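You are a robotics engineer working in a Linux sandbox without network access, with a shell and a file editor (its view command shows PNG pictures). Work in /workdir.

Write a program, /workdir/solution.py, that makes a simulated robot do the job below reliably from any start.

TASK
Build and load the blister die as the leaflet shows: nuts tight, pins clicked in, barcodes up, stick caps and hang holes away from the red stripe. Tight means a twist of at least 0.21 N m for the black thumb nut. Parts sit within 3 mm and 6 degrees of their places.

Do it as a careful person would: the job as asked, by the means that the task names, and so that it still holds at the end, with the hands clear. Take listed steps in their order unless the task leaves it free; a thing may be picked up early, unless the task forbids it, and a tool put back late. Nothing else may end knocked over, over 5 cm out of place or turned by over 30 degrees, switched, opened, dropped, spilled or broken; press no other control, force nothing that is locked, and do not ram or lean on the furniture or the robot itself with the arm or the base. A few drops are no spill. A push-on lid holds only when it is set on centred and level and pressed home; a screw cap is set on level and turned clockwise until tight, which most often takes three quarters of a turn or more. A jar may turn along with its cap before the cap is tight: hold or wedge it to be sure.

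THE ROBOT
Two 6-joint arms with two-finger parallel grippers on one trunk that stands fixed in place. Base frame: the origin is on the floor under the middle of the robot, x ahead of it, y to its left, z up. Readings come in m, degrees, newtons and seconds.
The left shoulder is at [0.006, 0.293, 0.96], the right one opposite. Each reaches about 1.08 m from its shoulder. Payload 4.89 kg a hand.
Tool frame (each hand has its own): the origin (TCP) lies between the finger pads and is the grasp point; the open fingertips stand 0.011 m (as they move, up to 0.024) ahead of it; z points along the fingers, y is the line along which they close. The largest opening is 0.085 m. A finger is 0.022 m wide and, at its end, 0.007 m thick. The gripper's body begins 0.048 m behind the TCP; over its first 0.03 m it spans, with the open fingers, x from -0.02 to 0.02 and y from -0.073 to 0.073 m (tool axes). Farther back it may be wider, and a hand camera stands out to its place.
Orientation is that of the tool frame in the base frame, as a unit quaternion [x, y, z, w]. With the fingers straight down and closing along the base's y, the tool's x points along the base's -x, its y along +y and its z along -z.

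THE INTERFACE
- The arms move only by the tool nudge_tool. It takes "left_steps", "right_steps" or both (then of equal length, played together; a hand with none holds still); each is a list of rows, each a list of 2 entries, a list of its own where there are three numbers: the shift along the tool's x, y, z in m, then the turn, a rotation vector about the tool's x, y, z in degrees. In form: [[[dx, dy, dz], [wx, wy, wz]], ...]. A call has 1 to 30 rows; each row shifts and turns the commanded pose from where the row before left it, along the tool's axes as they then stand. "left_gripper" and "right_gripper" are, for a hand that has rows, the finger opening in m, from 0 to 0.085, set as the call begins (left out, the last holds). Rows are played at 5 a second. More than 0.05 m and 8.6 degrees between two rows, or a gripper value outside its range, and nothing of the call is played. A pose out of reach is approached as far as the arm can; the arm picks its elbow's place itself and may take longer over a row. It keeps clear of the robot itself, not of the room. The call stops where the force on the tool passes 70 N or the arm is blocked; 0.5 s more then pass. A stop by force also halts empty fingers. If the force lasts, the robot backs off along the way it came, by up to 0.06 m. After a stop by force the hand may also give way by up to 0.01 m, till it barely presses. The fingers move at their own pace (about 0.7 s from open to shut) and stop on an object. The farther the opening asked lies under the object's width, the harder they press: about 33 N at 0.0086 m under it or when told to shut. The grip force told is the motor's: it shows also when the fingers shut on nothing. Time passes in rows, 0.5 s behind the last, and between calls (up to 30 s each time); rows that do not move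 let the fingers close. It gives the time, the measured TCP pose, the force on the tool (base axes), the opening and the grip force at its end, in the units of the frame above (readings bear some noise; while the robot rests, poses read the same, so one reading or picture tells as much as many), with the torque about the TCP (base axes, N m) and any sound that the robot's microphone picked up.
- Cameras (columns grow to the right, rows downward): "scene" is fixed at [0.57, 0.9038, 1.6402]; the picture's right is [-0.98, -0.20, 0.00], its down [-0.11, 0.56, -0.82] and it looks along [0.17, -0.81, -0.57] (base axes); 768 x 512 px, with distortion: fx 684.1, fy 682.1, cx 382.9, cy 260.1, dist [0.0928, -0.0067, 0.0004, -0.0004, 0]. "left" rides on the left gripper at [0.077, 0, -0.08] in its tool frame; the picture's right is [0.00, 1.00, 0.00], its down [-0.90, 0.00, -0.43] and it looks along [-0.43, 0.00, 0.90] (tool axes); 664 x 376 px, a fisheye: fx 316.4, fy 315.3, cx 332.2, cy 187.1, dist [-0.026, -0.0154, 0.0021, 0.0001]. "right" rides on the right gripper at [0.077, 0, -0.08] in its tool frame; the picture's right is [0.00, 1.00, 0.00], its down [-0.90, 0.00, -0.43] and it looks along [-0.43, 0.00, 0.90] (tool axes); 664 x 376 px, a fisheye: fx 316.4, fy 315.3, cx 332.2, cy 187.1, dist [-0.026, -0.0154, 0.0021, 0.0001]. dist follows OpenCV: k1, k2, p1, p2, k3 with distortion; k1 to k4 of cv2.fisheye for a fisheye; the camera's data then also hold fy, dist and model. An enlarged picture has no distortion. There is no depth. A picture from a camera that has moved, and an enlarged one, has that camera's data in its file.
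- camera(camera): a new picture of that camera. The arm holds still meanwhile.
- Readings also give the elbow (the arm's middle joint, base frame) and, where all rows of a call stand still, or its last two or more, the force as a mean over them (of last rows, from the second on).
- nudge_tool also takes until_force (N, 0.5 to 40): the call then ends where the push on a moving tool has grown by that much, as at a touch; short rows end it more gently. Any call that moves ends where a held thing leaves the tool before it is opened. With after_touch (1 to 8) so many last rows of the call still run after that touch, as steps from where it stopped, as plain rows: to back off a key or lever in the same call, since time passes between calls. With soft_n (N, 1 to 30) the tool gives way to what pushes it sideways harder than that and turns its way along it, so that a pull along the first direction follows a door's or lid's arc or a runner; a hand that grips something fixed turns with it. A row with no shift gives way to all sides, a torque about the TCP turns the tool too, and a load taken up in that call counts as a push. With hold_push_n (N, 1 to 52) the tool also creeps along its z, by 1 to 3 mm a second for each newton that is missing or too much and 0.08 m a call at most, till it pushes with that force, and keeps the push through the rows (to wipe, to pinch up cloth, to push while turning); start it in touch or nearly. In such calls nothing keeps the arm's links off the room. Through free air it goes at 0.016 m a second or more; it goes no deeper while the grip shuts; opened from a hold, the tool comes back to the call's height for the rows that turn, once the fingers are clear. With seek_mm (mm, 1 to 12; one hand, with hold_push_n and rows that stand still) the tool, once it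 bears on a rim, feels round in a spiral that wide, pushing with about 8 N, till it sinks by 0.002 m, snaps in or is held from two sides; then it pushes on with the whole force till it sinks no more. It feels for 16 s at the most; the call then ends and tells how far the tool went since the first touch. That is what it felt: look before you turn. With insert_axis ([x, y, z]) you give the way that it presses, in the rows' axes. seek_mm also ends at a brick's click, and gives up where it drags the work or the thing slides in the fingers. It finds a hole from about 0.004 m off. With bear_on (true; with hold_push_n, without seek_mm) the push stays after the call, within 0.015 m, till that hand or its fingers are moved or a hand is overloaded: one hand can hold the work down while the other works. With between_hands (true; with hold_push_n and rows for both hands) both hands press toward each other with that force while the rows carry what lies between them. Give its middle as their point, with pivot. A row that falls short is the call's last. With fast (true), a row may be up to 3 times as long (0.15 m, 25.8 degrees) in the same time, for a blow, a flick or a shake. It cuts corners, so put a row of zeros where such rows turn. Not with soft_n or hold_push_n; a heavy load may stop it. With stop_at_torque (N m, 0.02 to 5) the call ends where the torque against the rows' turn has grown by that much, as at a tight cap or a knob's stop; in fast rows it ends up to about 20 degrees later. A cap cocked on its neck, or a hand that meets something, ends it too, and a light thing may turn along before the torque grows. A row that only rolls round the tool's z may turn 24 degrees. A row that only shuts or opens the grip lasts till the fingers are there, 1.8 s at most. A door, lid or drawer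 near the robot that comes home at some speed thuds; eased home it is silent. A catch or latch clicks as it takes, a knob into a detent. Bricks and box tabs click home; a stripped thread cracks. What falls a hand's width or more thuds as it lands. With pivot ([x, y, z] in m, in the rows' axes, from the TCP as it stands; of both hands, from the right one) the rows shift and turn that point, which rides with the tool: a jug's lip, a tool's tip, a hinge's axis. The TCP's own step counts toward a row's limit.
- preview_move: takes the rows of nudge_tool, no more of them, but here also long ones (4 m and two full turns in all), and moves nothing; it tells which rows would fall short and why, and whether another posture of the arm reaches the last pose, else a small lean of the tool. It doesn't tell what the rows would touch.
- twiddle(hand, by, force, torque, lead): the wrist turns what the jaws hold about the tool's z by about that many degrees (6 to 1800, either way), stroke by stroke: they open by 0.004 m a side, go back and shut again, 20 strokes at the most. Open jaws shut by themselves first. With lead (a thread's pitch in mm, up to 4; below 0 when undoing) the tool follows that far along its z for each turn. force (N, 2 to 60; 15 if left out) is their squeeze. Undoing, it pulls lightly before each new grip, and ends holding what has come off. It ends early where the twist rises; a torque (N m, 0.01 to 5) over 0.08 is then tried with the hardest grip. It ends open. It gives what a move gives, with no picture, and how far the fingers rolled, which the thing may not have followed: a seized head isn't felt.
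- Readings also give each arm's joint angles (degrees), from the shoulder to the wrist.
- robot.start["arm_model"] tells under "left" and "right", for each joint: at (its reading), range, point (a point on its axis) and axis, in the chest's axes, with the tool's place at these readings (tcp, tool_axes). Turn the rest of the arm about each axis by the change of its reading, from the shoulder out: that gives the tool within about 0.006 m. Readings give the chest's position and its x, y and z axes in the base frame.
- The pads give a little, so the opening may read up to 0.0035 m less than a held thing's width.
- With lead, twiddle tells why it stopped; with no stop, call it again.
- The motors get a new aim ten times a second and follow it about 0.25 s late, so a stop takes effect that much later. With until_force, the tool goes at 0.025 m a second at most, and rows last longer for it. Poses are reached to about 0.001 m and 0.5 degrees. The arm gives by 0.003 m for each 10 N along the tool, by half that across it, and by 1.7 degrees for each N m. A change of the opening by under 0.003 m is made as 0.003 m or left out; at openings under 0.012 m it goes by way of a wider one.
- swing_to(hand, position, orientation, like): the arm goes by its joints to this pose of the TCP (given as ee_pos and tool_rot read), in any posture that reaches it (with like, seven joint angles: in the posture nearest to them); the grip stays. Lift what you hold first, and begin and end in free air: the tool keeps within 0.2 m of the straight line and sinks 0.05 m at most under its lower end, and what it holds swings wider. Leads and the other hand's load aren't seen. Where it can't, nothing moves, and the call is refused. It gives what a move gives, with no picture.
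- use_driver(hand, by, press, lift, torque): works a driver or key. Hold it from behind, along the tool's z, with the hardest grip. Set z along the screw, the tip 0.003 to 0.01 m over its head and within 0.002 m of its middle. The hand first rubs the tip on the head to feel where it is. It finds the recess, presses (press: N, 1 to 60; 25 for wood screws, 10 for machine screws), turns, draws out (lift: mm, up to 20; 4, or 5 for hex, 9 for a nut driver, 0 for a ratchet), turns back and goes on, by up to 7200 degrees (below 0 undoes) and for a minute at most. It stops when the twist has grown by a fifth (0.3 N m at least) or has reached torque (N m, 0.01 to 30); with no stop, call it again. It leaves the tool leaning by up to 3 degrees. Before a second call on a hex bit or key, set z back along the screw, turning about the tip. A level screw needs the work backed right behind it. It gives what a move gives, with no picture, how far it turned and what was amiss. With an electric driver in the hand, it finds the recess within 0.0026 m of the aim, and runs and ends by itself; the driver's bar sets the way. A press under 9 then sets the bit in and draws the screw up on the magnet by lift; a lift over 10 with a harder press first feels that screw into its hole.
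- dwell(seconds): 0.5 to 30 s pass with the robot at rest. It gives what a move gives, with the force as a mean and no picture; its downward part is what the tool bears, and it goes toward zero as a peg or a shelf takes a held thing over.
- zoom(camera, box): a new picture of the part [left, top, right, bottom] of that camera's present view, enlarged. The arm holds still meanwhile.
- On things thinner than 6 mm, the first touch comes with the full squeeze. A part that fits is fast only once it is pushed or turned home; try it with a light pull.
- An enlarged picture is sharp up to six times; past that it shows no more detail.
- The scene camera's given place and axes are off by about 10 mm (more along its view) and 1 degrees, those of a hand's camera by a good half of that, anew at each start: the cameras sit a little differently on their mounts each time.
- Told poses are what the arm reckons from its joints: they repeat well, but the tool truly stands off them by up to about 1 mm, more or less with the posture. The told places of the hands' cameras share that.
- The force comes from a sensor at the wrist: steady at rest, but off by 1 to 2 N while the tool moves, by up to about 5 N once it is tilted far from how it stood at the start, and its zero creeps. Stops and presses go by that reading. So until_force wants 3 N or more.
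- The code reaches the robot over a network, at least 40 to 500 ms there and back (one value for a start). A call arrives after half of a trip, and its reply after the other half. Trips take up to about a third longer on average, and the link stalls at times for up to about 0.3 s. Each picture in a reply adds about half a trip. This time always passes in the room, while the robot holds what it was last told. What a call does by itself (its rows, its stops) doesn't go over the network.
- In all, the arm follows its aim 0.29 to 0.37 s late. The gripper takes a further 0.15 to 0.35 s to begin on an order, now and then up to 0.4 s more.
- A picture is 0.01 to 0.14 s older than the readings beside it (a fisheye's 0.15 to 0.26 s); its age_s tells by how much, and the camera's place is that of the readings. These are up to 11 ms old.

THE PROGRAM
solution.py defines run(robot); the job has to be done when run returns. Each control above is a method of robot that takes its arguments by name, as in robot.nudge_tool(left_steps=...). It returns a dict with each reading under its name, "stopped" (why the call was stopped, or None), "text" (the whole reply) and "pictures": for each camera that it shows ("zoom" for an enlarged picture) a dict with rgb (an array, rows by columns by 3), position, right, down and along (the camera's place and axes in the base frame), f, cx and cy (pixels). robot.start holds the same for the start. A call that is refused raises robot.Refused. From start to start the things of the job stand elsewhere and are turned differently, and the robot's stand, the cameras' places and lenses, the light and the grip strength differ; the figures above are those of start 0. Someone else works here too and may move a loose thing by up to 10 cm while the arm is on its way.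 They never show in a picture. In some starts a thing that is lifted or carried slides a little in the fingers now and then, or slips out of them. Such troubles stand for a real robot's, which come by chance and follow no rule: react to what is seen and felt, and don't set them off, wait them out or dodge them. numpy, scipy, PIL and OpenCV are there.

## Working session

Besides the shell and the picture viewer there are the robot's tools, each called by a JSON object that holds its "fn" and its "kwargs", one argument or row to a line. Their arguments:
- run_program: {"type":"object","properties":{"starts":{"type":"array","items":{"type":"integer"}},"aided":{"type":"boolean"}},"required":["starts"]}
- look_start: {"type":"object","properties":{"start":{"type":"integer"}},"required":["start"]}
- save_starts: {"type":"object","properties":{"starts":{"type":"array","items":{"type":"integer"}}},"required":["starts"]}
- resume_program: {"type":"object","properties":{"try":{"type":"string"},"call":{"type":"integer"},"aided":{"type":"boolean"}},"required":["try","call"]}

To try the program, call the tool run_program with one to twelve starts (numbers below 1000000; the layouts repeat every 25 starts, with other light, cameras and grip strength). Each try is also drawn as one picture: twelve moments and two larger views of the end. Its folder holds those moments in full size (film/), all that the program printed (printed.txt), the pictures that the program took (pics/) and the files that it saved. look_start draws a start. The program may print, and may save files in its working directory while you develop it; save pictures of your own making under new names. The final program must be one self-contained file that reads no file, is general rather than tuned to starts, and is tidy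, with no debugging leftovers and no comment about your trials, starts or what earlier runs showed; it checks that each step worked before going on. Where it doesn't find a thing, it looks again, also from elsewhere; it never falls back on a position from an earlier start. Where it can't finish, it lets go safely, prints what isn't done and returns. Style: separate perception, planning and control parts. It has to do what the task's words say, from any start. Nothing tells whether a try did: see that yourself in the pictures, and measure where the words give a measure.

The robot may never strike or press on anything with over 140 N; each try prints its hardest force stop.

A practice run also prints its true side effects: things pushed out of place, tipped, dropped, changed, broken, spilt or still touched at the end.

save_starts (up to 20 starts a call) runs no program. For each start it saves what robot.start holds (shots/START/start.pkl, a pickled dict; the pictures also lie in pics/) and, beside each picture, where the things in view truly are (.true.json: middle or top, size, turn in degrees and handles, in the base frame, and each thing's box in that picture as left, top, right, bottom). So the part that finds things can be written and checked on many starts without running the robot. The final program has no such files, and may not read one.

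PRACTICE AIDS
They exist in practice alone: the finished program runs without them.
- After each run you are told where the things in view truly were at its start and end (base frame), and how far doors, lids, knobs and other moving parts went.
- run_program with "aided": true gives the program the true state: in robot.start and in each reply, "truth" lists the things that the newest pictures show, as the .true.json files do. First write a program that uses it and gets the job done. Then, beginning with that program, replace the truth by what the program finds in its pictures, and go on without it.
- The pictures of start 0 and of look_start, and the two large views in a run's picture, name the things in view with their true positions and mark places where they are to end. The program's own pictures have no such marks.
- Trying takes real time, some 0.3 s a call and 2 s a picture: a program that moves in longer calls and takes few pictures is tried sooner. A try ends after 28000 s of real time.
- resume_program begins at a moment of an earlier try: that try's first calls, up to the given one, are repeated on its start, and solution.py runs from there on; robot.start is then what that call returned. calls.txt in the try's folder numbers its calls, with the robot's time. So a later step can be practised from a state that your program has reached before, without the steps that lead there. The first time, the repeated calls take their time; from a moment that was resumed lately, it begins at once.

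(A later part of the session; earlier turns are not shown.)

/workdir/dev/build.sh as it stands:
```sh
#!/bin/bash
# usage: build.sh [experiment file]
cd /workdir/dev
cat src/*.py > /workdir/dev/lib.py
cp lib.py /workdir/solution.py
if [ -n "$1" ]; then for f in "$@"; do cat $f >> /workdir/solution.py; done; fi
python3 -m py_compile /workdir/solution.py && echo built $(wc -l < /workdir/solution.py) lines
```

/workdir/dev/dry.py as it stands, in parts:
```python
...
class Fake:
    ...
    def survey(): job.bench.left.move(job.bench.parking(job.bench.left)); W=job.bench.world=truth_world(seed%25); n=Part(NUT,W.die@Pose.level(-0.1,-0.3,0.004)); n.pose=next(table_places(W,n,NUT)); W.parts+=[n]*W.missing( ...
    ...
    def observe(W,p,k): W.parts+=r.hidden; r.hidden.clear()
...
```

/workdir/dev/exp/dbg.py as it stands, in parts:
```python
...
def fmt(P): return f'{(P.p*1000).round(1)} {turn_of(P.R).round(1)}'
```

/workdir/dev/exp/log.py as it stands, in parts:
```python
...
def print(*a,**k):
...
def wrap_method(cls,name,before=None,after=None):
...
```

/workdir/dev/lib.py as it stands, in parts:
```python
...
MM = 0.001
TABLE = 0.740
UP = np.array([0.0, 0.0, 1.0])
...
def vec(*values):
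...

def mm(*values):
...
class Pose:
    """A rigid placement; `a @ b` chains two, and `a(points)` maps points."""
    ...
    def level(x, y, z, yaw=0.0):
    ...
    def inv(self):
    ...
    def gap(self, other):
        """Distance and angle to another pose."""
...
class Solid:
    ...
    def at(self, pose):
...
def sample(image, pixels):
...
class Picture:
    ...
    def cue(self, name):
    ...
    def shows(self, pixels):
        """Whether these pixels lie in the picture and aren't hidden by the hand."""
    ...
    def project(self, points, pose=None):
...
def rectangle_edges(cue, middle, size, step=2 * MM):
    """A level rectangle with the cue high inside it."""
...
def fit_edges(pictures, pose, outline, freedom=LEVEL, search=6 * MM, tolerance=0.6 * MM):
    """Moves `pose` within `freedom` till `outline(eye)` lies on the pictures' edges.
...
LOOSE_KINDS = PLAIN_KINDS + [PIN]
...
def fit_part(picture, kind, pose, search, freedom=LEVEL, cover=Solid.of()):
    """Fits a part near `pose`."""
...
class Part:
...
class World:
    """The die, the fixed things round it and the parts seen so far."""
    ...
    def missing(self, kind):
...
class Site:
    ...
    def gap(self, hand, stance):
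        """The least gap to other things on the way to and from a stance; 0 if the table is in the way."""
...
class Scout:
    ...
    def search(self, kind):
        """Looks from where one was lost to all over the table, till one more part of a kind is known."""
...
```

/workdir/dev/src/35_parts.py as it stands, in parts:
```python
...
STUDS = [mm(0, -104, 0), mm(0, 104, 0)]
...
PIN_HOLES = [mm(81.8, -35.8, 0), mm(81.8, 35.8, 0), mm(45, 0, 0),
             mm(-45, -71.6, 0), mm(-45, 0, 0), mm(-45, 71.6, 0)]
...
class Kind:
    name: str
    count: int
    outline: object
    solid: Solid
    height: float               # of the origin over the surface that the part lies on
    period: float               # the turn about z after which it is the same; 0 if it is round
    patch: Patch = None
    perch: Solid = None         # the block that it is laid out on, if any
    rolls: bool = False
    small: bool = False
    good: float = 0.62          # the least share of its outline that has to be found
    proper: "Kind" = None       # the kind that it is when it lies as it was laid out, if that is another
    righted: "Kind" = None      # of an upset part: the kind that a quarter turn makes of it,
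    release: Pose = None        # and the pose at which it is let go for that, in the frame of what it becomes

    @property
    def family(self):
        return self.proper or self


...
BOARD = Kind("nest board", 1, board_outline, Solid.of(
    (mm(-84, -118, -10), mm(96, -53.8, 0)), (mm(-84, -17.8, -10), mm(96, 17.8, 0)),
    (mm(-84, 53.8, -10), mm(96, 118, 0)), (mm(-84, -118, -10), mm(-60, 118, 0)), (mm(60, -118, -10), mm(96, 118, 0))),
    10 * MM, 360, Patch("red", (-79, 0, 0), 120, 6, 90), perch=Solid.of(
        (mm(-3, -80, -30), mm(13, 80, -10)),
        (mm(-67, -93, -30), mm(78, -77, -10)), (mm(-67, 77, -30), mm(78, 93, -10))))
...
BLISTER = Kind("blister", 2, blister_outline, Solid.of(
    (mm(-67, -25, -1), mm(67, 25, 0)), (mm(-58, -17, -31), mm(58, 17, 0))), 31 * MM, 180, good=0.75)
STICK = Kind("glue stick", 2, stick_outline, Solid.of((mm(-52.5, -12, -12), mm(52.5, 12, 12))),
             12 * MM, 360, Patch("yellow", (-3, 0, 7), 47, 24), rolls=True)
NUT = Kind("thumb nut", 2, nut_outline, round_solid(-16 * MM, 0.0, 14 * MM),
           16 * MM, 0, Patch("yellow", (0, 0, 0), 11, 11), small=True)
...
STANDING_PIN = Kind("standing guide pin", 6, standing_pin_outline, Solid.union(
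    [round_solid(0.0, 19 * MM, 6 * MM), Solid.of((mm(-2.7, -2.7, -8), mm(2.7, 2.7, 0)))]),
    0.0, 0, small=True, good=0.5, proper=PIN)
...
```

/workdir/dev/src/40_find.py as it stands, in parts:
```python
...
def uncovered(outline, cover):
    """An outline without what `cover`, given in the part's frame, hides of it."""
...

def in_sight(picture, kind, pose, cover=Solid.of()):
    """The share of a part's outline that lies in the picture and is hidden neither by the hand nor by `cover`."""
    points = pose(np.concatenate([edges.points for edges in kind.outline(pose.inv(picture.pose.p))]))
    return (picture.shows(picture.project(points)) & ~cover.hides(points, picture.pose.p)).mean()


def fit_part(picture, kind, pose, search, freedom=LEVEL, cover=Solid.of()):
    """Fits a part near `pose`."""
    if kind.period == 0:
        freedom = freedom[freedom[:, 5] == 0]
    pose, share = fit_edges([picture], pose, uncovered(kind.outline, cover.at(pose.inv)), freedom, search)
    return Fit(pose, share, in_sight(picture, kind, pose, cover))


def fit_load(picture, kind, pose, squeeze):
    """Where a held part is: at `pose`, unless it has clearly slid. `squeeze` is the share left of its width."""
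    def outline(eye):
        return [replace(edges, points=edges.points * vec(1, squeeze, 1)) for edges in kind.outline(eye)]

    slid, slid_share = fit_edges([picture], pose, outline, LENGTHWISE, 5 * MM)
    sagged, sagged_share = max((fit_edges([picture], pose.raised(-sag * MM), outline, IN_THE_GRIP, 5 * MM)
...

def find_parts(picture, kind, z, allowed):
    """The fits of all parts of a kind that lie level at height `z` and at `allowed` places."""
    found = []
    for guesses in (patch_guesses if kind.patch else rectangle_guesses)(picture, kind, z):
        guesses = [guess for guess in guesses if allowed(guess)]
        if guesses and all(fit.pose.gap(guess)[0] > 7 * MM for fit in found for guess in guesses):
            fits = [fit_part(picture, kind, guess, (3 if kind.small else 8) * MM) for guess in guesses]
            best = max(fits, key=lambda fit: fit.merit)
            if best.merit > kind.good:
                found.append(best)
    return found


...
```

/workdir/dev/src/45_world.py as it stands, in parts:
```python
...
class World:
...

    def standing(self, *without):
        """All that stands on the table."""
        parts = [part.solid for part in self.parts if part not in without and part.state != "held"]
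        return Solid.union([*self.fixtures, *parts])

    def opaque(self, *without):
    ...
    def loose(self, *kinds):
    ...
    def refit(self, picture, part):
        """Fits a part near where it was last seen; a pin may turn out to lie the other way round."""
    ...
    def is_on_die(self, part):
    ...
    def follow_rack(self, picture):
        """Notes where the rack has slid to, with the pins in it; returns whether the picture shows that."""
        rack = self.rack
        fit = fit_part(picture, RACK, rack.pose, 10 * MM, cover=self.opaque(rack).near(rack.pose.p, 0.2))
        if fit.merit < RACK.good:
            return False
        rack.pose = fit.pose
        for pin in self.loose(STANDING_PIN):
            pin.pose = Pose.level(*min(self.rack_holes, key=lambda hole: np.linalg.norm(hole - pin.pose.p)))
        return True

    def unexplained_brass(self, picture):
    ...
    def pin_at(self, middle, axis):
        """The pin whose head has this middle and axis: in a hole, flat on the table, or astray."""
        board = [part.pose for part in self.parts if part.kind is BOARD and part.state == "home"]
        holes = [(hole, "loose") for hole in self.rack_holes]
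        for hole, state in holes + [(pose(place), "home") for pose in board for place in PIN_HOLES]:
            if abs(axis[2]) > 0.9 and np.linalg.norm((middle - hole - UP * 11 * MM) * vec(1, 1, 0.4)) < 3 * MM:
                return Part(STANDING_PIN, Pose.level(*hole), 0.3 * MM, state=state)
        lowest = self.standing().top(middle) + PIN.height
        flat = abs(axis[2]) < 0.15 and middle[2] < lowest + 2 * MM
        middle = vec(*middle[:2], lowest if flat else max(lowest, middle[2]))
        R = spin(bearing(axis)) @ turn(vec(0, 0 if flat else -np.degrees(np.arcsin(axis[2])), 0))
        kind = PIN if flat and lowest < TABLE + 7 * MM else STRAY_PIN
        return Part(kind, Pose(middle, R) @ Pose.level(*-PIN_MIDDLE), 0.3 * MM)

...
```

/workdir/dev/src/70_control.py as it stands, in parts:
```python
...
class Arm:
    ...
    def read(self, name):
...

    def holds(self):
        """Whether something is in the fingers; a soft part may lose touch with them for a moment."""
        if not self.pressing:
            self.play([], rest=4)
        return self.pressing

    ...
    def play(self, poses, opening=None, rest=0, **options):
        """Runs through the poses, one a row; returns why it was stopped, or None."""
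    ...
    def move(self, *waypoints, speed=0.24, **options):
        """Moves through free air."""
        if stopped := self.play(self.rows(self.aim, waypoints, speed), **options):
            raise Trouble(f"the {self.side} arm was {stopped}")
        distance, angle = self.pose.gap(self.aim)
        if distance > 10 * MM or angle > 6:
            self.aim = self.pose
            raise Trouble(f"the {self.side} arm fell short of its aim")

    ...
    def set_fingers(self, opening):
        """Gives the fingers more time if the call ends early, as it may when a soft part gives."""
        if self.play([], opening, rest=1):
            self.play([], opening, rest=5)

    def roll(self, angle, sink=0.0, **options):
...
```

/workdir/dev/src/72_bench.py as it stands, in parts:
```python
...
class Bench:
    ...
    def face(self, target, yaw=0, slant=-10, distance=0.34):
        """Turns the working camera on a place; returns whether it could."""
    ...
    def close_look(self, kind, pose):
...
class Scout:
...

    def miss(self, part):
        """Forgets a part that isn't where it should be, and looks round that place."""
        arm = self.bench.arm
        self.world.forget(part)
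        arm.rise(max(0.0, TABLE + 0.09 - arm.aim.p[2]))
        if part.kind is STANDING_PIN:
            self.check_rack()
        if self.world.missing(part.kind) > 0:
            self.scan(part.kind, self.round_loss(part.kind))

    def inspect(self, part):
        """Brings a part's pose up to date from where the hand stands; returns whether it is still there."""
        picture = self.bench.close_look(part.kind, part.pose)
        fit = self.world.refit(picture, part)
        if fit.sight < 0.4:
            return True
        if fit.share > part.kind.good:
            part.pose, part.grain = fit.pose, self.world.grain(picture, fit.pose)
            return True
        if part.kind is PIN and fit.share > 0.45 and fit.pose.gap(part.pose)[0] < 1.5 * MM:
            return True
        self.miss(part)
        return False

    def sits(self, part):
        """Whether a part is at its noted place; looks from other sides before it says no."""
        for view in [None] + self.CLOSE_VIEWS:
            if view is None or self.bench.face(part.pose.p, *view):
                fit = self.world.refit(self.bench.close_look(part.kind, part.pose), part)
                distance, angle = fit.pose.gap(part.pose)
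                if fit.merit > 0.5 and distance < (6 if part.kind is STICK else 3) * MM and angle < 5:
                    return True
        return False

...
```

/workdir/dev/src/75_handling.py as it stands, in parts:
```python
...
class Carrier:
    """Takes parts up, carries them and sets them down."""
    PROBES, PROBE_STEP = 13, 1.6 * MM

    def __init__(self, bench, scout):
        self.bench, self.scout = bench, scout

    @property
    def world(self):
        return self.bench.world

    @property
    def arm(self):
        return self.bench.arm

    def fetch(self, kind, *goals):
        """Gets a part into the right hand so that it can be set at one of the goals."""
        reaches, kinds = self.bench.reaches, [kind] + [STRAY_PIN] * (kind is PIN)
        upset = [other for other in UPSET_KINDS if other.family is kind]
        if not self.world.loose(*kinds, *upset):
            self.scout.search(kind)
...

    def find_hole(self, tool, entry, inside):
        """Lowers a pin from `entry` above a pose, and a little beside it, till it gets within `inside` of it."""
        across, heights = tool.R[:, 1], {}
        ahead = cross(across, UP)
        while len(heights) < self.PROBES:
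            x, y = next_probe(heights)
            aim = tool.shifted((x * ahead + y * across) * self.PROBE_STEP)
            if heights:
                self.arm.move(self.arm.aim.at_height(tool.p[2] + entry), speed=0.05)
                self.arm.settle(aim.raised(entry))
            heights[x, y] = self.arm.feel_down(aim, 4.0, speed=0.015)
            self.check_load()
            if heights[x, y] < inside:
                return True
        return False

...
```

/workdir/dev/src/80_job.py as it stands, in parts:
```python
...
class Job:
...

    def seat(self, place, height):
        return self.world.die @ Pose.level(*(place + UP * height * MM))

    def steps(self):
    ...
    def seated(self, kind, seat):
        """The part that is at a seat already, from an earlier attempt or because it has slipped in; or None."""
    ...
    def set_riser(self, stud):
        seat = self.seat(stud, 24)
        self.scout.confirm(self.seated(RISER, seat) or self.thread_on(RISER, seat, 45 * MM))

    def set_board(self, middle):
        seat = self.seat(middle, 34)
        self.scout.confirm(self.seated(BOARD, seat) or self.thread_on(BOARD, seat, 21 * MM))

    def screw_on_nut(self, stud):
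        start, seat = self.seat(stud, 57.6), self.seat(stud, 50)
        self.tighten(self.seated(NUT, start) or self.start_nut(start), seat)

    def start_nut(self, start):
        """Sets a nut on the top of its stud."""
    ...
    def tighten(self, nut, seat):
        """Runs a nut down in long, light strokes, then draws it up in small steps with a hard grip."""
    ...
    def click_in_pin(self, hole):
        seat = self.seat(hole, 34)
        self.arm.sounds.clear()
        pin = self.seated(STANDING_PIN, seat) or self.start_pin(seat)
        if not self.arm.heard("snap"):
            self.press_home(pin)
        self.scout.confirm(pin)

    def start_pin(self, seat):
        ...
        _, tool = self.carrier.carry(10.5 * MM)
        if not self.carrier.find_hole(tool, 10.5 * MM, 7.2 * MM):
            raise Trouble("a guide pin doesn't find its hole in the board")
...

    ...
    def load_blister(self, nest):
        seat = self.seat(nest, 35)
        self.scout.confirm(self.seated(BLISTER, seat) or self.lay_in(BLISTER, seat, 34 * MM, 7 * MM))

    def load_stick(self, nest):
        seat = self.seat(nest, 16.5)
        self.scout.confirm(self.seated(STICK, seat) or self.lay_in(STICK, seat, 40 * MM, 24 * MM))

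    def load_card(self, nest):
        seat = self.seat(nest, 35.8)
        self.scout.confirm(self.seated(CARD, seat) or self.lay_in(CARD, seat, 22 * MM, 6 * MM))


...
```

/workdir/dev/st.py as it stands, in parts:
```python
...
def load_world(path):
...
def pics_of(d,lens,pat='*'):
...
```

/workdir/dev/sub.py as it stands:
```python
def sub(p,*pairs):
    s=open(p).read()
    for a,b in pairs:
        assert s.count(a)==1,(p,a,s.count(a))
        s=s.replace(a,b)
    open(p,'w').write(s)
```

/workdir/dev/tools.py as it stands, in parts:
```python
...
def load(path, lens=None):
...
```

```bash
cd /workdir/dev; cat > /tmp/e1.py <<'EOF'
from sub import sub
sub('src/35_parts.py',
('''    proper: "Kind" = None ''','''    widths: tuple = (1.0,)      # the shares of its width that may be left of it after a grip
    proper: "Kind" = None '''),
('''    (mm(-67, -25, -1), mm(67, 25, 0)), (mm(-58, -17, -31), mm(58, 17, 0))), 31 * MM, 180, good=0.75)''',
'''    (mm(-67, -25, -1), mm(67, 25, 0)), (mm(-58, -17, -31), mm(58, 17, 0))),
    31 * MM, 180, good=0.75, widths=(1.0, 0.98, 0.96))'''))
sub('src/40_find.py',
('''def in_sight(picture, kind''','''def narrowed(outline, share):
    """An outline with only this share of its width."""
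    return lambda eye: [replace(edges, points=edges.points * vec(1, share, 1)) for edges in outline(eye)]


def in_sight(picture, kind'''),
('''    pose, share = fit_edges([picture], pose, uncovered(kind.outline, cover.at(pose.inv)), freedom, search)
''','''    outlines = [uncovered(narrowed(kind.outline, width), cover.at(pose.inv)) for width in kind.widths]
    pose, share = max((fit_edges([picture], pose, outline, freedom, search) for outline in outlines),
                      key=lambda fit: fit[1])
'''),
('''    def outline(eye):
        return [replace(edges, points=edges.points * vec(1, squeeze, 1)) for edges in kind.outline(eye)]

    slid,''','''    outline = narrowed(kind.outline, squeeze)
    slid,'''),
('''def find_parts(picture''','''def is_bare_nest(picture, pose):
    """Whether the outline at `pose` is that of a nest's red frame; the rim of a blister turns it pale."""
    rim = np.concatenate([edges.points for edges in rectangle_edges("red", mm(0, 0, 0), mm(126, 42))])
    pixels = picture.project(pose(rim))
    red = sample(picture.cue("red"), pixels[None])[0] > 0.2
    return 2 * (red & picture.shows(pixels)).sum() > picture.shows(pixels).sum()


def find_parts(picture'''))
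sub('src/45_world.py',
('''    def standing(self, *without):''','''    @property
    def board(self):
        """The nest board, once it is on the die."""
        return next((part for part in self.parts if part.kind is BOARD and part.state == "home"), None)

    def standing(self, *without):'''),
('''        board = [part.pose for part in self.parts if part.kind is BOARD and part.state == "home"]
        holes = [(hole, "loose") for hole in self.rack_holes]
        for hole, state in holes + [(pose(place), "home") for pose in board for place in PIN_HOLES]:
''','''        board_holes = self.board.pose(PIN_HOLES) if self.board else []
        for hole, state in [(hole, "loose") for hole in self.rack_holes] + [(hole, "home") for hole in board_holes]:
'''),
('''        for pin in self.loose(STANDING_PIN):
            pin.pose = Pose.level(*min(self.rack_holes, key=lambda hole: np.linalg.norm(hole - pin.pose.p)))
        return True
''','''        for pin in (pin for pin in self.loose(STANDING_PIN) if not self.is_on_die(pin)):
            pin.pose = Pose.level(*min(self.rack_holes, key=lambda hole: np.linalg.norm(hole - pin.pose.p)))
        return True

    def follow_board(self, pictures):
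        """Notes where exactly the board lies; it has some play on the studs."""
        board = self.board
        outline = uncovered(BOARD.outline, self.opaque(board).at(board.pose.inv))
        pose, share = fit_edges(pictures, board.pose, outline, search=4 * MM)
        if share > BOARD.good:
            board.pose = pose
'''))
sub('src/70_control.py',
('''        distance, angle = self.pose.gap(self.aim)
        if distance > 10 * MM or angle > 6:
            self.aim = self.pose
''','''        if self.lags:
            self.play([], rest=4)
        if self.lags:
            self.aim = self.pose
'''),
('''    def holds(self):''','''    @property
    def lags(self):
        distance, angle = self.pose.gap(self.aim)
        return distance > 10 * MM or angle > 6

    def holds(self):'''))
sub('src/72_bench.py',
('''    def miss(self, part):''','''    def check_board(self):
        bench, board = self.bench, self.world.board
        self.world.follow_board([bench.close_look(BOARD, board.pose) for view in self.CLOSE_VIEWS[:3]
                                 if bench.face(board.pose.p, *view)])

    def miss(self, part):'''),
('''                fit = self.world.refit(self.bench.close_look(part.kind, part.pose), part)
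                distance, angle = fit.pose.gap(part.pose)
''','''                picture = self.bench.close_look(part.kind, part.pose)
                if part.kind is BLISTER and is_bare_nest(picture, part.pose):
                    return False
                fit = self.world.refit(picture, part)
                distance, angle = fit.pose.gap(part.pose)
'''))
sub('src/75_handling.py',
('''    PROBES, PROBE_STEP = 13, 1.6 * MM
''','''    PROBES = 13
'''),
('''    def find_hole(self, tool, entry, inside):
        """Lowers a pin from `entry` above a pose, and a little beside it, till it gets within `inside` of it."""
''','''    def find_hole(self, tool, entry, inside, step=1.6 * MM):
        """Lowers a pin from `entry` above a pose, and in steps beside it, till it gets within `inside` of it."""
'''),
('''(x * ahead + y * across) * self.PROBE_STEP)''','''(x * ahead + y * across) * step)'''))
sub('src/80_job.py',
('''    def seat(self, place, height):
        return self.world.die @ Pose.level(*(place + UP * height * MM))
''','''    def on_plate(self, place, height):
        return self.world.die @ Pose.level(*(place + UP * height * MM))

    def on_board(self, place, height):
        return self.world.board.pose @ Pose.level(*(place + UP * height * MM))
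'''),
('self.seat(stud, 24)','self.on_plate(stud, 24)'),
('self.seat(middle, 34)','self.on_plate(middle, 34)'),
('''self.seat(stud, 57.6), self.seat(stud, 50)
        self.tighten(self.seated(NUT, start) or self.start_nut(start), seat)
''','''self.on_plate(stud, 57.6), self.on_plate(stud, 50)
        self.tighten(self.seated(NUT, start) or self.start_nut(start), seat)
        if stud is STUDS[-1]:
            self.scout.check_board()
'''),
('self.seat(hole, 34)','self.on_board(hole, 0)'),
('find_hole(tool, 10.5 * MM, 7.2 * MM)','find_hole(tool, 10.5 * MM, 7.2 * MM, step=1.2 * MM)'),
('self.seat(nest, 35)','self.on_board(nest, 1)'),
('self.seat(nest, 16.5)','self.on_board(nest, -17.5)'),
('self.seat(nest, 35.8)','self.on_board(nest, 1.8)'))
EOF
PYTHONPATH=. python /tmp/e1.py; cat >> exp/log.py <<'EOF'
wrap_method(World,'follow_board',after=lambda W,r,p: print('  board',len(p),fmt(W.die.inv@W.board.pose)))
EOF
grep -n "\.seat(" dry2.py exp/*.py | grep -v Site.seat | head; cat dry2.py | head -90
```

```text
exp/m4.py:4:    seat=job.seat(STUDS[0],50)
exp/m5.py:5:        seat=job.seat(hole,34); site=Site(R.reach,W,STANDING_PIN,seat,[p for p in W.parts if p.pose.gap(seat)[0]<0.003][0])
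exp/m5.py:13:        seat=job.seat(hole,34); tilt=st.tool.lean
exp/p1.py:16:    seat=j.seat(PIN_HOLES[3],34)
exp/p2.py:31:    j.bench.close_look(STANDING_PIN,j.seat(PIN_HOLES[3],44))
exp/p4.py:8:    seat=j.seat(PIN_HOLES[3],34)
"""Dry runs on surveyed worlds."""
import dry,os,sys,glob
from st import load_world
seen={}
for d in sorted(glob.glob('/workdir/runs/0[1-9][0-9]_*'),reverse=True):
    n=int(d.split('start')[1])%25
    if n not in seen and os.path.exists(d+'/survey.st'): seen[n]=d
dry.truth_world=lambda n: load_world(seen[n]+'/survey.st')[0]
for n in map(int,sys.argv[2:]): dry.dry(n,float(sys.argv[1]))
```

```bash
cd /workdir/dev; ./build.sh exp/dbg.py exp/log.py; awk 'length>120' src/*.py; grep -H "forget.* held" /workdir/runs/0[23][0-9]_*/log.txt | sed 's#/workdir/runs/##;s#/log.txt:##;s/forget//' | cut -c1-90; ls -d /workdir/runs/0[23][0-9]_* | wc -l; cat dry.py | head -80
```

```text
built 2566 lines
022_start61   riser bar held [-173.  210.   72.] pic 59
022_start68   nest board held [-29. 308.  62.] pic 72
022_start68   standing guide pin held [-64. -56.  59.] pic 100
022_start71   blister held [  29. -459.   34.] pic 115
022_start71   blister held [  28. -456.   34.] pic 118
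022_start72   nest board held [103. 295.  78.] pic 63
025_start62   riser bar held [-123.  326.   98.] pic 52
025_start66   guide pin held [-160.  -79.   50.] pic 27
025_start66   guide pin held [-78. -80.  50.] pic 48
025_start66   thumb nut held [-90. 136.  68.] pic 195
025_start73   blister held [ -91. -301.   34.] pic 130
025_start73   blister held [ 135. -487.   34.] pic 137
025_start84   blister held [-153. -197.   34.] pic 100
025_start85   guide pin held [-119.  188.   46.] pic 57
025_start85   thumb nut held [-172.  161.   64.] pic 94
030_start1   tipped riser bar held [-150.  248.   27.] pic 202
031_start111   guide pin held [-155.   54.   24.] pic 47
031_start111   blister held [-140. -264.   34.] pic 113
031_start121   guide pin held [-143. -117.   49.] pic 30
032_start201   standing guide pin held [-155.   55.   60.] pic 85
032_start202   guide pin held [-202.  153.   54.] pic 27
032_start204   blister held [-136. -173.   34.] pic 95
034_start213   guide pin held [-155.  -90.   12.] pic 28
034_start213   guide pin held [-156.   19.   27.] pic 56
034_start213   blister held [-176. -351.   79.] pic 135
034_start227   standing guide pin held [-155.   19.   25.] pic 97
034_start237   guide pin held [-156.   18.   44.] pic 42
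034_start237   guide pin held [-83. 134.  74.] pic 57
68
"""Kinematic dry run of the whole job on truth layouts, with perception stubbed out."""
from pl1 import *
import copy,random,traceback
class Fake:
    class Refused(Exception): pass
    def __init__(s):
        s.start=START; s.t=0; s.width=None; s.twist=0; s.calls=0; s.snap=False
        s.P={k:Pose(np.array(START[k+'_ee_pos']),Rotation.from_quat(START[k+'_tool_rot']).as_matrix()) for k in ('left','right')}; s.o={k:0.085 for k in s.P}; s.g={k:0 for k in s.P}
    def nudge_tool(s,**k):
        side='left' if 'left_steps' in k else 'right'; rows=k[side+'_steps']; assert 1<=len(rows)<=30
        for d,w in rows:
            assert np.linalg.norm(d)<=0.05 and (np.linalg.norm(w)<=8.6 or np.linalg.norm(w[:2])<1e-3 and abs(w[2])<=24),(d,w)
            s.P[side]=s.P[side]@Pose(np.array(d),turn(np.array(w)))
            if s.job.world and s.job.bench.arm.side==side:
                b=s.job.bench; gap=Solid.of(*hand_boxes(s.o[side])).at(s.P[side]).clearance(Solid.union([b.world.table,b.world.obstacles(*[p for p in b.world.parts if p.solid.distance(s.P[side].p)<0.03])]))
                if gap<-0.002: s.hits.append((round(s.t),round(gap*1000)))
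        if side+'_gripper' in k:
            o=k[side+'_gripper']
            if s.width and o<s.width: s.o[side],s.g[side]=s.width,30
            else: s.o[side],s.g[side]=o,0
        s.t+=0.2*len(rows)+0.9; s.calls+=1
        if s.g[side] and s.job.bench.load and random.random()<s.slip: s.g[side]=0; s.o[side]=0.001; s.width=None; s.drop(s.job.bench.load.part)
        r=dict(START,time=s.t,stopped=None,text='heard: snap' if s.o[side]==0 else '')
        for q in s.P:
            r[q+'_ee_pos']=s.P[q].p; r[q+'_tool_rot']=Rotation.from_matrix(s.P[q].R).as_quat(); r[q+'_grip_width']=s.o[q]; r[q+'_finger_force']=s.g[q]; r[q+'_ft_torque']=[0,0,0.5*(s.g[q]>0)]
        return r
    def drop(s,part):
        L=s.job.bench.load; kind=part.kind
        if kind.family is PIN and random.random()<0.7:
            p=(s.job.arm.pose@L.held).p if s.job.bench.arm is s.job.arm else L.origin.p; a=heading(random.uniform(0,360))
            q=s.job.world.pin_at(vec(*p[:2],s.job.world.standing().top(vec(*p[:2],0.8))+0.006),a); s.hidden.append(q); print('   drop at',(s.job.world.die.inv(q.pose.p)*1000).round(),q.kind.name)
        else: s.hidden.append(Part(kind,L.origin.levelled))
    def preview_move(s,**k): return dict(text='every row is in reach')
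def dry(seed,slip=0.0):
    random.seed(seed); r=Fake(); r.slip=slip; r.hidden=[]; r.hits=[]; job=r.job=Job(r)
    def survey(): job.bench.left.move(job.bench.parking(job.bench.left)); W=job.bench.world=truth_world(seed%25); n=Part(NUT,W.die@Pose.level(-0.1,-0.3,0.004)); n.pose=next(table_places(W,n,NUT)); W.parts+=[n]*W.missing(NUT)
    job.scout.survey=survey
    Arm.look=lambda a,points=None: type('P',(),dict(tool=a.pose,pose=a.pose@a.lens.mount,f=1000))()
    def refit(W,p,part): return Fit(part.pose,float(part in W.parts),1.0)
    World.refit=refit; lib.fit_load=lambda p,k,pose,sq: pose
    def observe(W,p,k): W.parts+=r.hidden; r.hidden.clear()
    World.follow_rack=lambda W,p: True; World.observe=observe; World.unexplained_brass=lambda W,p: []
    def shut(c,part,stance,f=_shut): r.width=stance.grip.width; f(c,part,stance)
    def regrip(j,*a,f=_regrip): r.width=0.0275; return f(j,*a)
    def let_go(c,*a,f=_let,**k): r.width=None; return f(c,*a,**k)
    def tighten(j,*a,f=_tight): f(j,*a); r.width=None
    Carrier.shut_on,Job.regrip,Carrier.let_go,Job.tighten=shut,regrip,let_go,tighten
    def lay(c,f=_lay):
        L=c.bench.load
        if L.part.kind.family is not PIN: r.moved.append((L.part.kind.name[-5:],*(c.world.die.inv(L.origin.p)*1000).round()[:2].astype(int).tolist(),*(c.world.die.inv(L.target.pose.p)*1000).round()[:2].astype(int).tolist()))
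        return f(c)
    Carrier.lay_down=lay; r.moved=[]
    t0=time.time(); undone=job.work(); job.persist(job.bench.park)
    print(seed,'undone',undone[:1],f'sim {r.t:.0f}s calls {r.calls} cpu {time.time()-t0:.0f}s hits',r.hits[:6],[m for m in r.moved if m[0]!='board'],flush=True)
_lay=Carrier.lay_down
_shut,_regrip,_let,_tight=Carrier.shut_on,Job.regrip,Carrier.let_go,Job.tighten
if __name__=='__main__':
    for s in map(int,sys.argv[2:]): dry(s,float(sys.argv[1]))
```

```bash
cd /workdir/runs; for d in 022_start71 025_start73 025_start84 031_start111 032_start204; do echo == $d; grep -B7 -A8 "forget blister held" $d/log.txt | grep -v "^Trying\|^recover\|scan\|^=" | cut -c1-135 | head -26; done
```

```text
== 022_start71
  feel t=1220.7 d=[-0.  -0.6 -0. ] r=[ 0.  -0.2 -0.1] w=56.1 g=0.0 F=[-1.   0.1  0.9]
    [1222.6] w=47.9 g=1.9 ['stopped in row 1 (right hand): the held thing left the tool; the commanded pose is now the']
  shut w=47.9 g=1.9
    [1223.8] w=45.2 g=1.1 ['stopped in row 2 (right hand): the held thing left the tool; the commanded pose is now the']
  move trouble the right arm was stopped in row 2 (right hand): the held thing left the tool; the commanded pose is now the measured on
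  forget blister held [  29. -459.   34.] pic 115
  add blister [  27. -457.   19.] 3 pic 116
  seen 117 blister [0.6 0.2 0. ] 0.0 (1.00 1.00)
  seen 118 blister [-0.1 -0.1  0. ] 0.0 (1.00 1.00)
take blister right t=1238.9 pic=118 at [  28. -457.   19.] yaw 3 lean 0 w 50.0 cost 0.0+0.2 
  feel t=1241.2 d=[-0.   0.3 -0.6] r=[0.2 0.  0. ] w=56.4 g=0.1 F=[-0.6 -0.2  1. ]
    [1243.2] w=47.6 g=10.1 ['stopped in row 1 (right hand): the held thing left the tool; the commanded pose is now the']
  shut w=47.6 g=10.1
    [1244.7] w=47.3 g=2.1 ['stopped in row 2 (right hand): the held thing left the tool; the commanded pose is now the']
  move trouble the right arm was stopped in row 2 (right hand): the held thing left the tool; the commanded pose is now the measured on
  forget blister held [  28. -456.   34.] pic 118
  add blister [  26. -452.   19.] 2 pic 119
  seen 120 blister [ 0.3 -0.2  0. ] 0.0 (1.00 1.00)
  seen 121 blister [-0.1  0.1  0. ] 0.0 (1.00 1.00)
take blister right t=1259.4 pic=121 at [  26. -452.   19.] yaw 2 lean 0 w 50.0 cost 0.0+0.1 
  feel t=1261.7 d=[0.1 0.1 0.3] r=[-0.1 -0.  -0. ] w=56.1 g=0.1 F=[-0.9 -0.1  0.1]
  shut w=45.2 g=4.2
  feel t=1277.4 d=[0.1 0.  0.6] r=[ 0.1  0.1 -0.2] w=45.2 g=4.0 F=[-0.7 -0.3  0.6]
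== 025_start73
    [1372.5] w=47.9 g=1.4 ['stopped in row 1 (right hand): the held thing left the tool; the commanded pose is now the']
    [1373.5] w=46.5 g=7.0 ['stopped in row 4 (right hand): the held thing left the tool; the commanded pose is now the']
  shut w=46.5 g=7.0
    [1374.9] w=53.5 g=0.3 ['stopped in row 2 (right hand): the held thing left the tool; the commanded pose is now the']
  move trouble the right arm was stopped in row 2 (right hand): the held thing left the tool; the commanded pose is now the measured on
  forget blister held [ -91. -301.   34.] pic 130
  add blister [ -91. -299.   19.] 173 pic 131
  seen 132 blister [ 0.1 -0.5  0. ] 0.0 (1.00 1.00)
  seen 133 blister [-0.2 -0.   0. ] -0.0 (1.00 1.00)
take blister right t=1391.3 pic=133 at [ -91. -299.   19.] yaw 173 lean 0 w 50.0 cost 0.0+0.1 
  feel t=1393.5 d=[-0.1 -0.2  0.7] r=[-0.1  0.2  0.1] w=56.4 g=0.0 F=[ 1.   0.1 -0.8]
    [1395.5] w=47.2 g=10.4 ['stopped in row 1 (right hand): the held thing left the tool; the commanded pose is now the']
  shut w=43.9 g=5.2
--
    [1428.7] w=46.9 g=10.4 ['stopped in row 1 (right hand): the held thing left the tool; the commanded pose is now the']
    [1430.0] w=52.1 g=1.7 ['stopped in row 5 (right hand): the held thing left the tool; the commanded pose is now the']
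  shut w=52.1 g=1.7
    [1431.3] w=43.9 g=0.0 ['stopped in row 2 (right hand): the held thing left the tool; the commanded pose is now the']
  move trouble the right arm was stopped in row 2 (right hand): the held thing left the tool; the commanded pose is now the measured on
  forget blister held [ 135. -487.   34.] pic 137
  add blister [ 134. -486.   19.] 18 pic 138
  seen 139 blister [0.2 0.4 0. ] 0.0 (1.00 1.00)
  seen 140 blister [ 0.  -0.1  0. ] 0.0 (1.00 1.00)
take blister right t=1444.4 pic=140 at [ 134. -486.   19.] yaw 18 lean 20 w 50.0 cost 1.0+0.2 
  feel t=1446.3 d=[-0.1  0.7  0.7] r=[ 0.3 -0.1 -0.1] w=56.4 g=0.0 F=[ 0.5 -1.4 -0.6]
    [1448.3] w=47.2 g=2.3 ['stopped in row 1 (right hand): the held thing left the tool; the commanded pose is now the']
== 025_start84
    [1218.0] w=47.3 g=2.0 ['stopped in row 1 (right hand): the held thing left the tool; the commanded pose is now the']
    [1219.5] w=46.5 g=1.3 ['stopped in row 5 (right hand): the held thing left the tool; the commanded pose is now the']
  shut w=46.5 g=1.3
    [1220.9] w=46.5 g=1.2 ['stopped in row 2 (right hand): the held thing left the tool; the commanded pose is now the']
  move trouble the right arm was stopped in row 2 (right hand): the held thing left the tool; the commanded pose is now the measured on
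  forget blister held [-153. -197.   34.] pic 100
  add blister [-153. -196.   19.] 138 pic 101
  seen 102 blister [-0.2 -0.1  0. ] -0.0 (0.98 1.00)
  seen 103 blister [-0.4  0.   0. ] -0.0 (0.95 0.83)
take blister right t=1241.3 pic=103 at [-152. -196.   19.] yaw 138 lean 0 w 50.0 cost 0.0+0.2 
  feel t=1243.8 d=[-0.  -0.1 -0.2] r=[-0.3  0.1 -0.2] w=56.0 g=0.1 F=[-0.3 -0.5  0.4]
  shut w=45.1 g=2.6
  feel t=1260.1 d=[0.2 0.1 0.6] r=[-0.2 -0.3 -0.1] w=44.8 g=3.0 F=[1.1 0.6 0.4]
== 031_start111
  seen 113 blister [-0.   0.2  0. ] -0.0 (1.00 1.00)
take blister right t=1165.2 pic=113 at [-140. -265.   19.] yaw 15 lean 0 w 50.0 cost 0.0+0.2 
  feel t=1167.3 d=[-0.   0.3 -0.5] r=[-0.1  0.1  0.4] w=56.1 g=0.1 F=[-0.1 -0.5  1.2]
  shut w=45.2 g=4.1
    [1170.2] w=43.9 g=0.1 ['stopped in row 1 (right hand): the held thing left the tool; the commanded pose is now the']
  forget blister held [-140. -264.   34.] pic 113
  add blister [-143. -263.   19.] 18 pic 114
  seen 115 blister [-0.1 -0.3  0. ] 0.0 (1.00 1.00)
  seen 116 blister [0.3 0.5 0. ] 0.0 (1.00 1.00)
take blister right t=1184.3 pic=116 at [-142. -263.   19.] yaw 18 lean 0 w 50.0 cost 0.0+0.2 
  feel t=1186.2 d=[0.3 0.1 0.4] r=[-0.1 -0.   0.1] w=56.1 g=0.1 F=[ 0.2 -1.   1.6]
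  shut w=45.2 g=3.8
  feel t=1197.8 d=[ 0.4 -0.1  0.5] r=[ 0.  -0.1 -0.1] w=45.2 g=4.3 F=[-0.4 -0.8  0.7]
== 032_start204
    [1256.6] w=47.9 g=0.8 ['stopped in row 1 (right hand): the held thing left the tool; the commanded pose is now the']
    [1258.1] w=46.5 g=2.4 ['stopped in row 5 (right hand): the held thing left the tool; the commanded pose is now the']
  shut w=46.5 g=2.4
    [1259.7] w=45.8 g=0.1 ['stopped in row 2 (right hand): the held thing left the tool; the commanded pose is now the']
  move trouble the right arm was stopped in row 2 (right hand): the held thing left the tool; the commanded pose is now the measured on
  forget blister held [-136. -173.   34.] pic 95
  add blister [-136. -173.   19.] 174 pic 96
  seen 97 blister [-0.1 -0.1  0. ] 0.0 (1.00 1.00)
  seen 98 blister [ 0.  -0.3  0. ] -0.1 (0.97 1.00)
take blister right t=1276.6 pic=98 at [-136. -172.   19.] yaw 174 lean 0 w 50.0 cost 0.0+0.0 
  feel t=1279.2 d=[ 0.  -0.1  0.3] r=[0.  0.1 0.1] w=56.0 g=0.0 F=[0.4 0.  0.4]
  shut w=45.1 g=2.9
  feel t=1296.1 d=[-0.2  0.1  0.5] r=[ 0.1 -0.1 -0.1] w=45.1 g=2.7 F=[0.1 0.2 0. ]
```

```bash
cd /workdir/dev; cat > /tmp/e2.py <<'EOF'
from sub import sub
sub('src/70_control.py',
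('''        """Gives the fingers more time if the call ends early, as it may when a soft part gives."""
        if self.play([], opening, rest=1):
            self.play([], opening, rest=5)
''','''        """Gives the fingers more time while the call ends early, as it may when a soft part gives."""
        for rest in (1, 5, 5, 5):
            if not self.play([], opening, rest=rest):
                break
'''))
sub('dry.py',("World.follow_rack=lambda W,p: True;","World.follow_rack=lambda W,p: True; World.follow_board=lambda W,p: None; lib.is_bare_nest=lambda p,q: False;"))
EOF
PYTHONPATH=. python /tmp/e2.py; ./build.sh exp/dbg.py exp/log.py; cat > t28.py <<'EOF'
from st import *
import re
d='/workdir/runs/034_start216'
W,lens=load_world(sorted(glob.glob(d+'/t14*.st'))[0])
for n in (109,110,111):
    q=load(glob.glob(d+f'/{n}*.pk')[0],lens['r']); t=time.time()
    print([(round(f.share,2),f.pose.p.round(4)) for f in find_parts(q,BLISTER,TABLE+BLISTER.height,lambda g:True)],round(time.time()-t,2))
for n in (106,113,114,115):
    q=load(glob.glob(d+f'/{n}*.pk')[0],lens['r']); pose=Pose(*q.extra['pose']); print(n,is_bare_nest(q,pose),round(W.refit(q,Part(BLISTER,pose)).share,2))
d='/workdir/runs/034_start213'
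W,lens=load_world(sorted(glob.glob(d+'/t15*.st'))[0])
print([round(fit_part(q,BLISTER,Pose(*q.extra['pose']),6*MM).share,2) for q in (load(glob.glob(d+f'/{n}*.pk')[0],lens['r']) for n in range(135,156,2))])
d='/workdir/runs/034_start217'
W,lens=load_world(sorted(glob.glob(d+'/t05*.st'))[-1]); q=load(glob.glob(d+'/069*.pk')[0],lens['r']); W.follow_board([q]); print((W.die.inv@W.board.pose).p); W.follow_board([])
# survey replay: are the same parts found?
for d in ('034_start219','032_start203','031_start114'):
    d='/workdir/runs/'+d; W0,lens=load_world(d+'/survey.st'); W=World(W0.die)
    n=int(re.search(r'= survey True \S+ pic (\d+)',open(d+'/log.txt').read())[1])
    ps=pics_of(d,lens)[1:n]; t=time.time()
    for p in ps*2: W.observe(p,LOOSE_KINDS); p.cache.clear()
    print(d[-12:],{k.name:W.missing(k) for k in LOOSE_KINDS if W.missing(k)},[round(min(a.pose.gap(b.pose)[0] for b in W0.loose(BLISTER))*1000,1) for a in W.loose(BLISTER)],round(time.time()-t))
EOF
python t28.py; python dry2.py 0.004 0 13 16 21 2>&1 | grep -v "^Trying\|drop at" | cut -c1-200
```

```text
built 2567 lines
[(np.float64(1.0), array([ 0.7337, -0.4674,  0.771 ]))] 0.33
[(np.float64(1.0), array([ 0.7337, -0.4677,  0.771 ]))] 0.46
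[(np.float64(1.0), array([ 0.7341, -0.4678,  0.771 ]))] 0.34
106 False 0.71
113 False 0.0
114 True 0.62
115 True 0.62
[np.float64(1.0), np.float64(1.0), np.float64(1.0), np.float64(1.0), np.float64(1.0), np.float64(1.0), np.float64(1.0), np.float64(1.0), np.float64(1.0), np.float64(1.0), np.float64(1.0)]
[-0.0016  0.0011  0.034 ]
0 undone [] sim 1074s calls 538 cpu 15s hits [] []
13 undone [] sim 1042s calls 523 cpu 15s hits [] []
16 undone [] sim 1072s calls 536 cpu 20s hits [] [('b nut', 138, 100, -125, 225)]
21 undone [] sim 1099s calls 561 cpu 23s hits [] []Traceback (most recent call last):
  File "/workdir/dev/t28.py", line 18, in <module>
    n=int(re.search(r'= survey True \S+ pic (\d+)',open(d+'/log.txt').read())[1])
          ~~~~~~~~~~~~~~~~~~~~~~~~~~~~~~~~~~~~~~~~~~~~~~~~~~~~~~~~~~~~~~~~~~~^^^
TypeError: 'NoneType' object is not subscriptable
```

```bash
cd /workdir/dev; head -3 /workdir/runs/034_start219/log.txt | cut -c1-150; cat > t29.py <<'EOF'
from st import *
import re
for d in ('034_start219','032_start203','031_start114'):
    d='/workdir/runs/'+d; W0,lens=load_world(d+'/survey.st'); W=World(W0.die)
    ps=pics_of(d,lens,'r_*')[1:14]+pics_of(d,lens,'l_*')[:4]; t=time.time()
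    for p in ps*2: W.observe(p,LOOSE_KINDS); p.cache.clear()
    print(d[-12:],{k.name:W.missing(k) for k in LOOSE_KINDS if W.missing(k)},[round(min(a.pose.gap(b.pose)[0] for b in W0.loose(BLISTER))*1000,1) for a in W.loose(BLISTER)],round(time.time()-t))
EOF
python t29.py
```

```text
survey [ 0.8559 -0.1999  0.752 ] {}
= g True 104.5 pic 25
  rack True [ 0.1 -0.1  0. ] [0. 0. 0.]
034_start219 {} [np.float64(0.0), np.float64(0.0)] 14
032_start203 {} [np.float64(0.0), np.float64(0.0)] 15
031_start114 {} [np.float64(0.0), np.float64(0.0)] 13
```

```bash
cd /workdir/dev; cp -r src snaps/src_035; df -h /workdir | tail -1
```

```text
/dev/vda        252G  6.4G   75G   8% /
```

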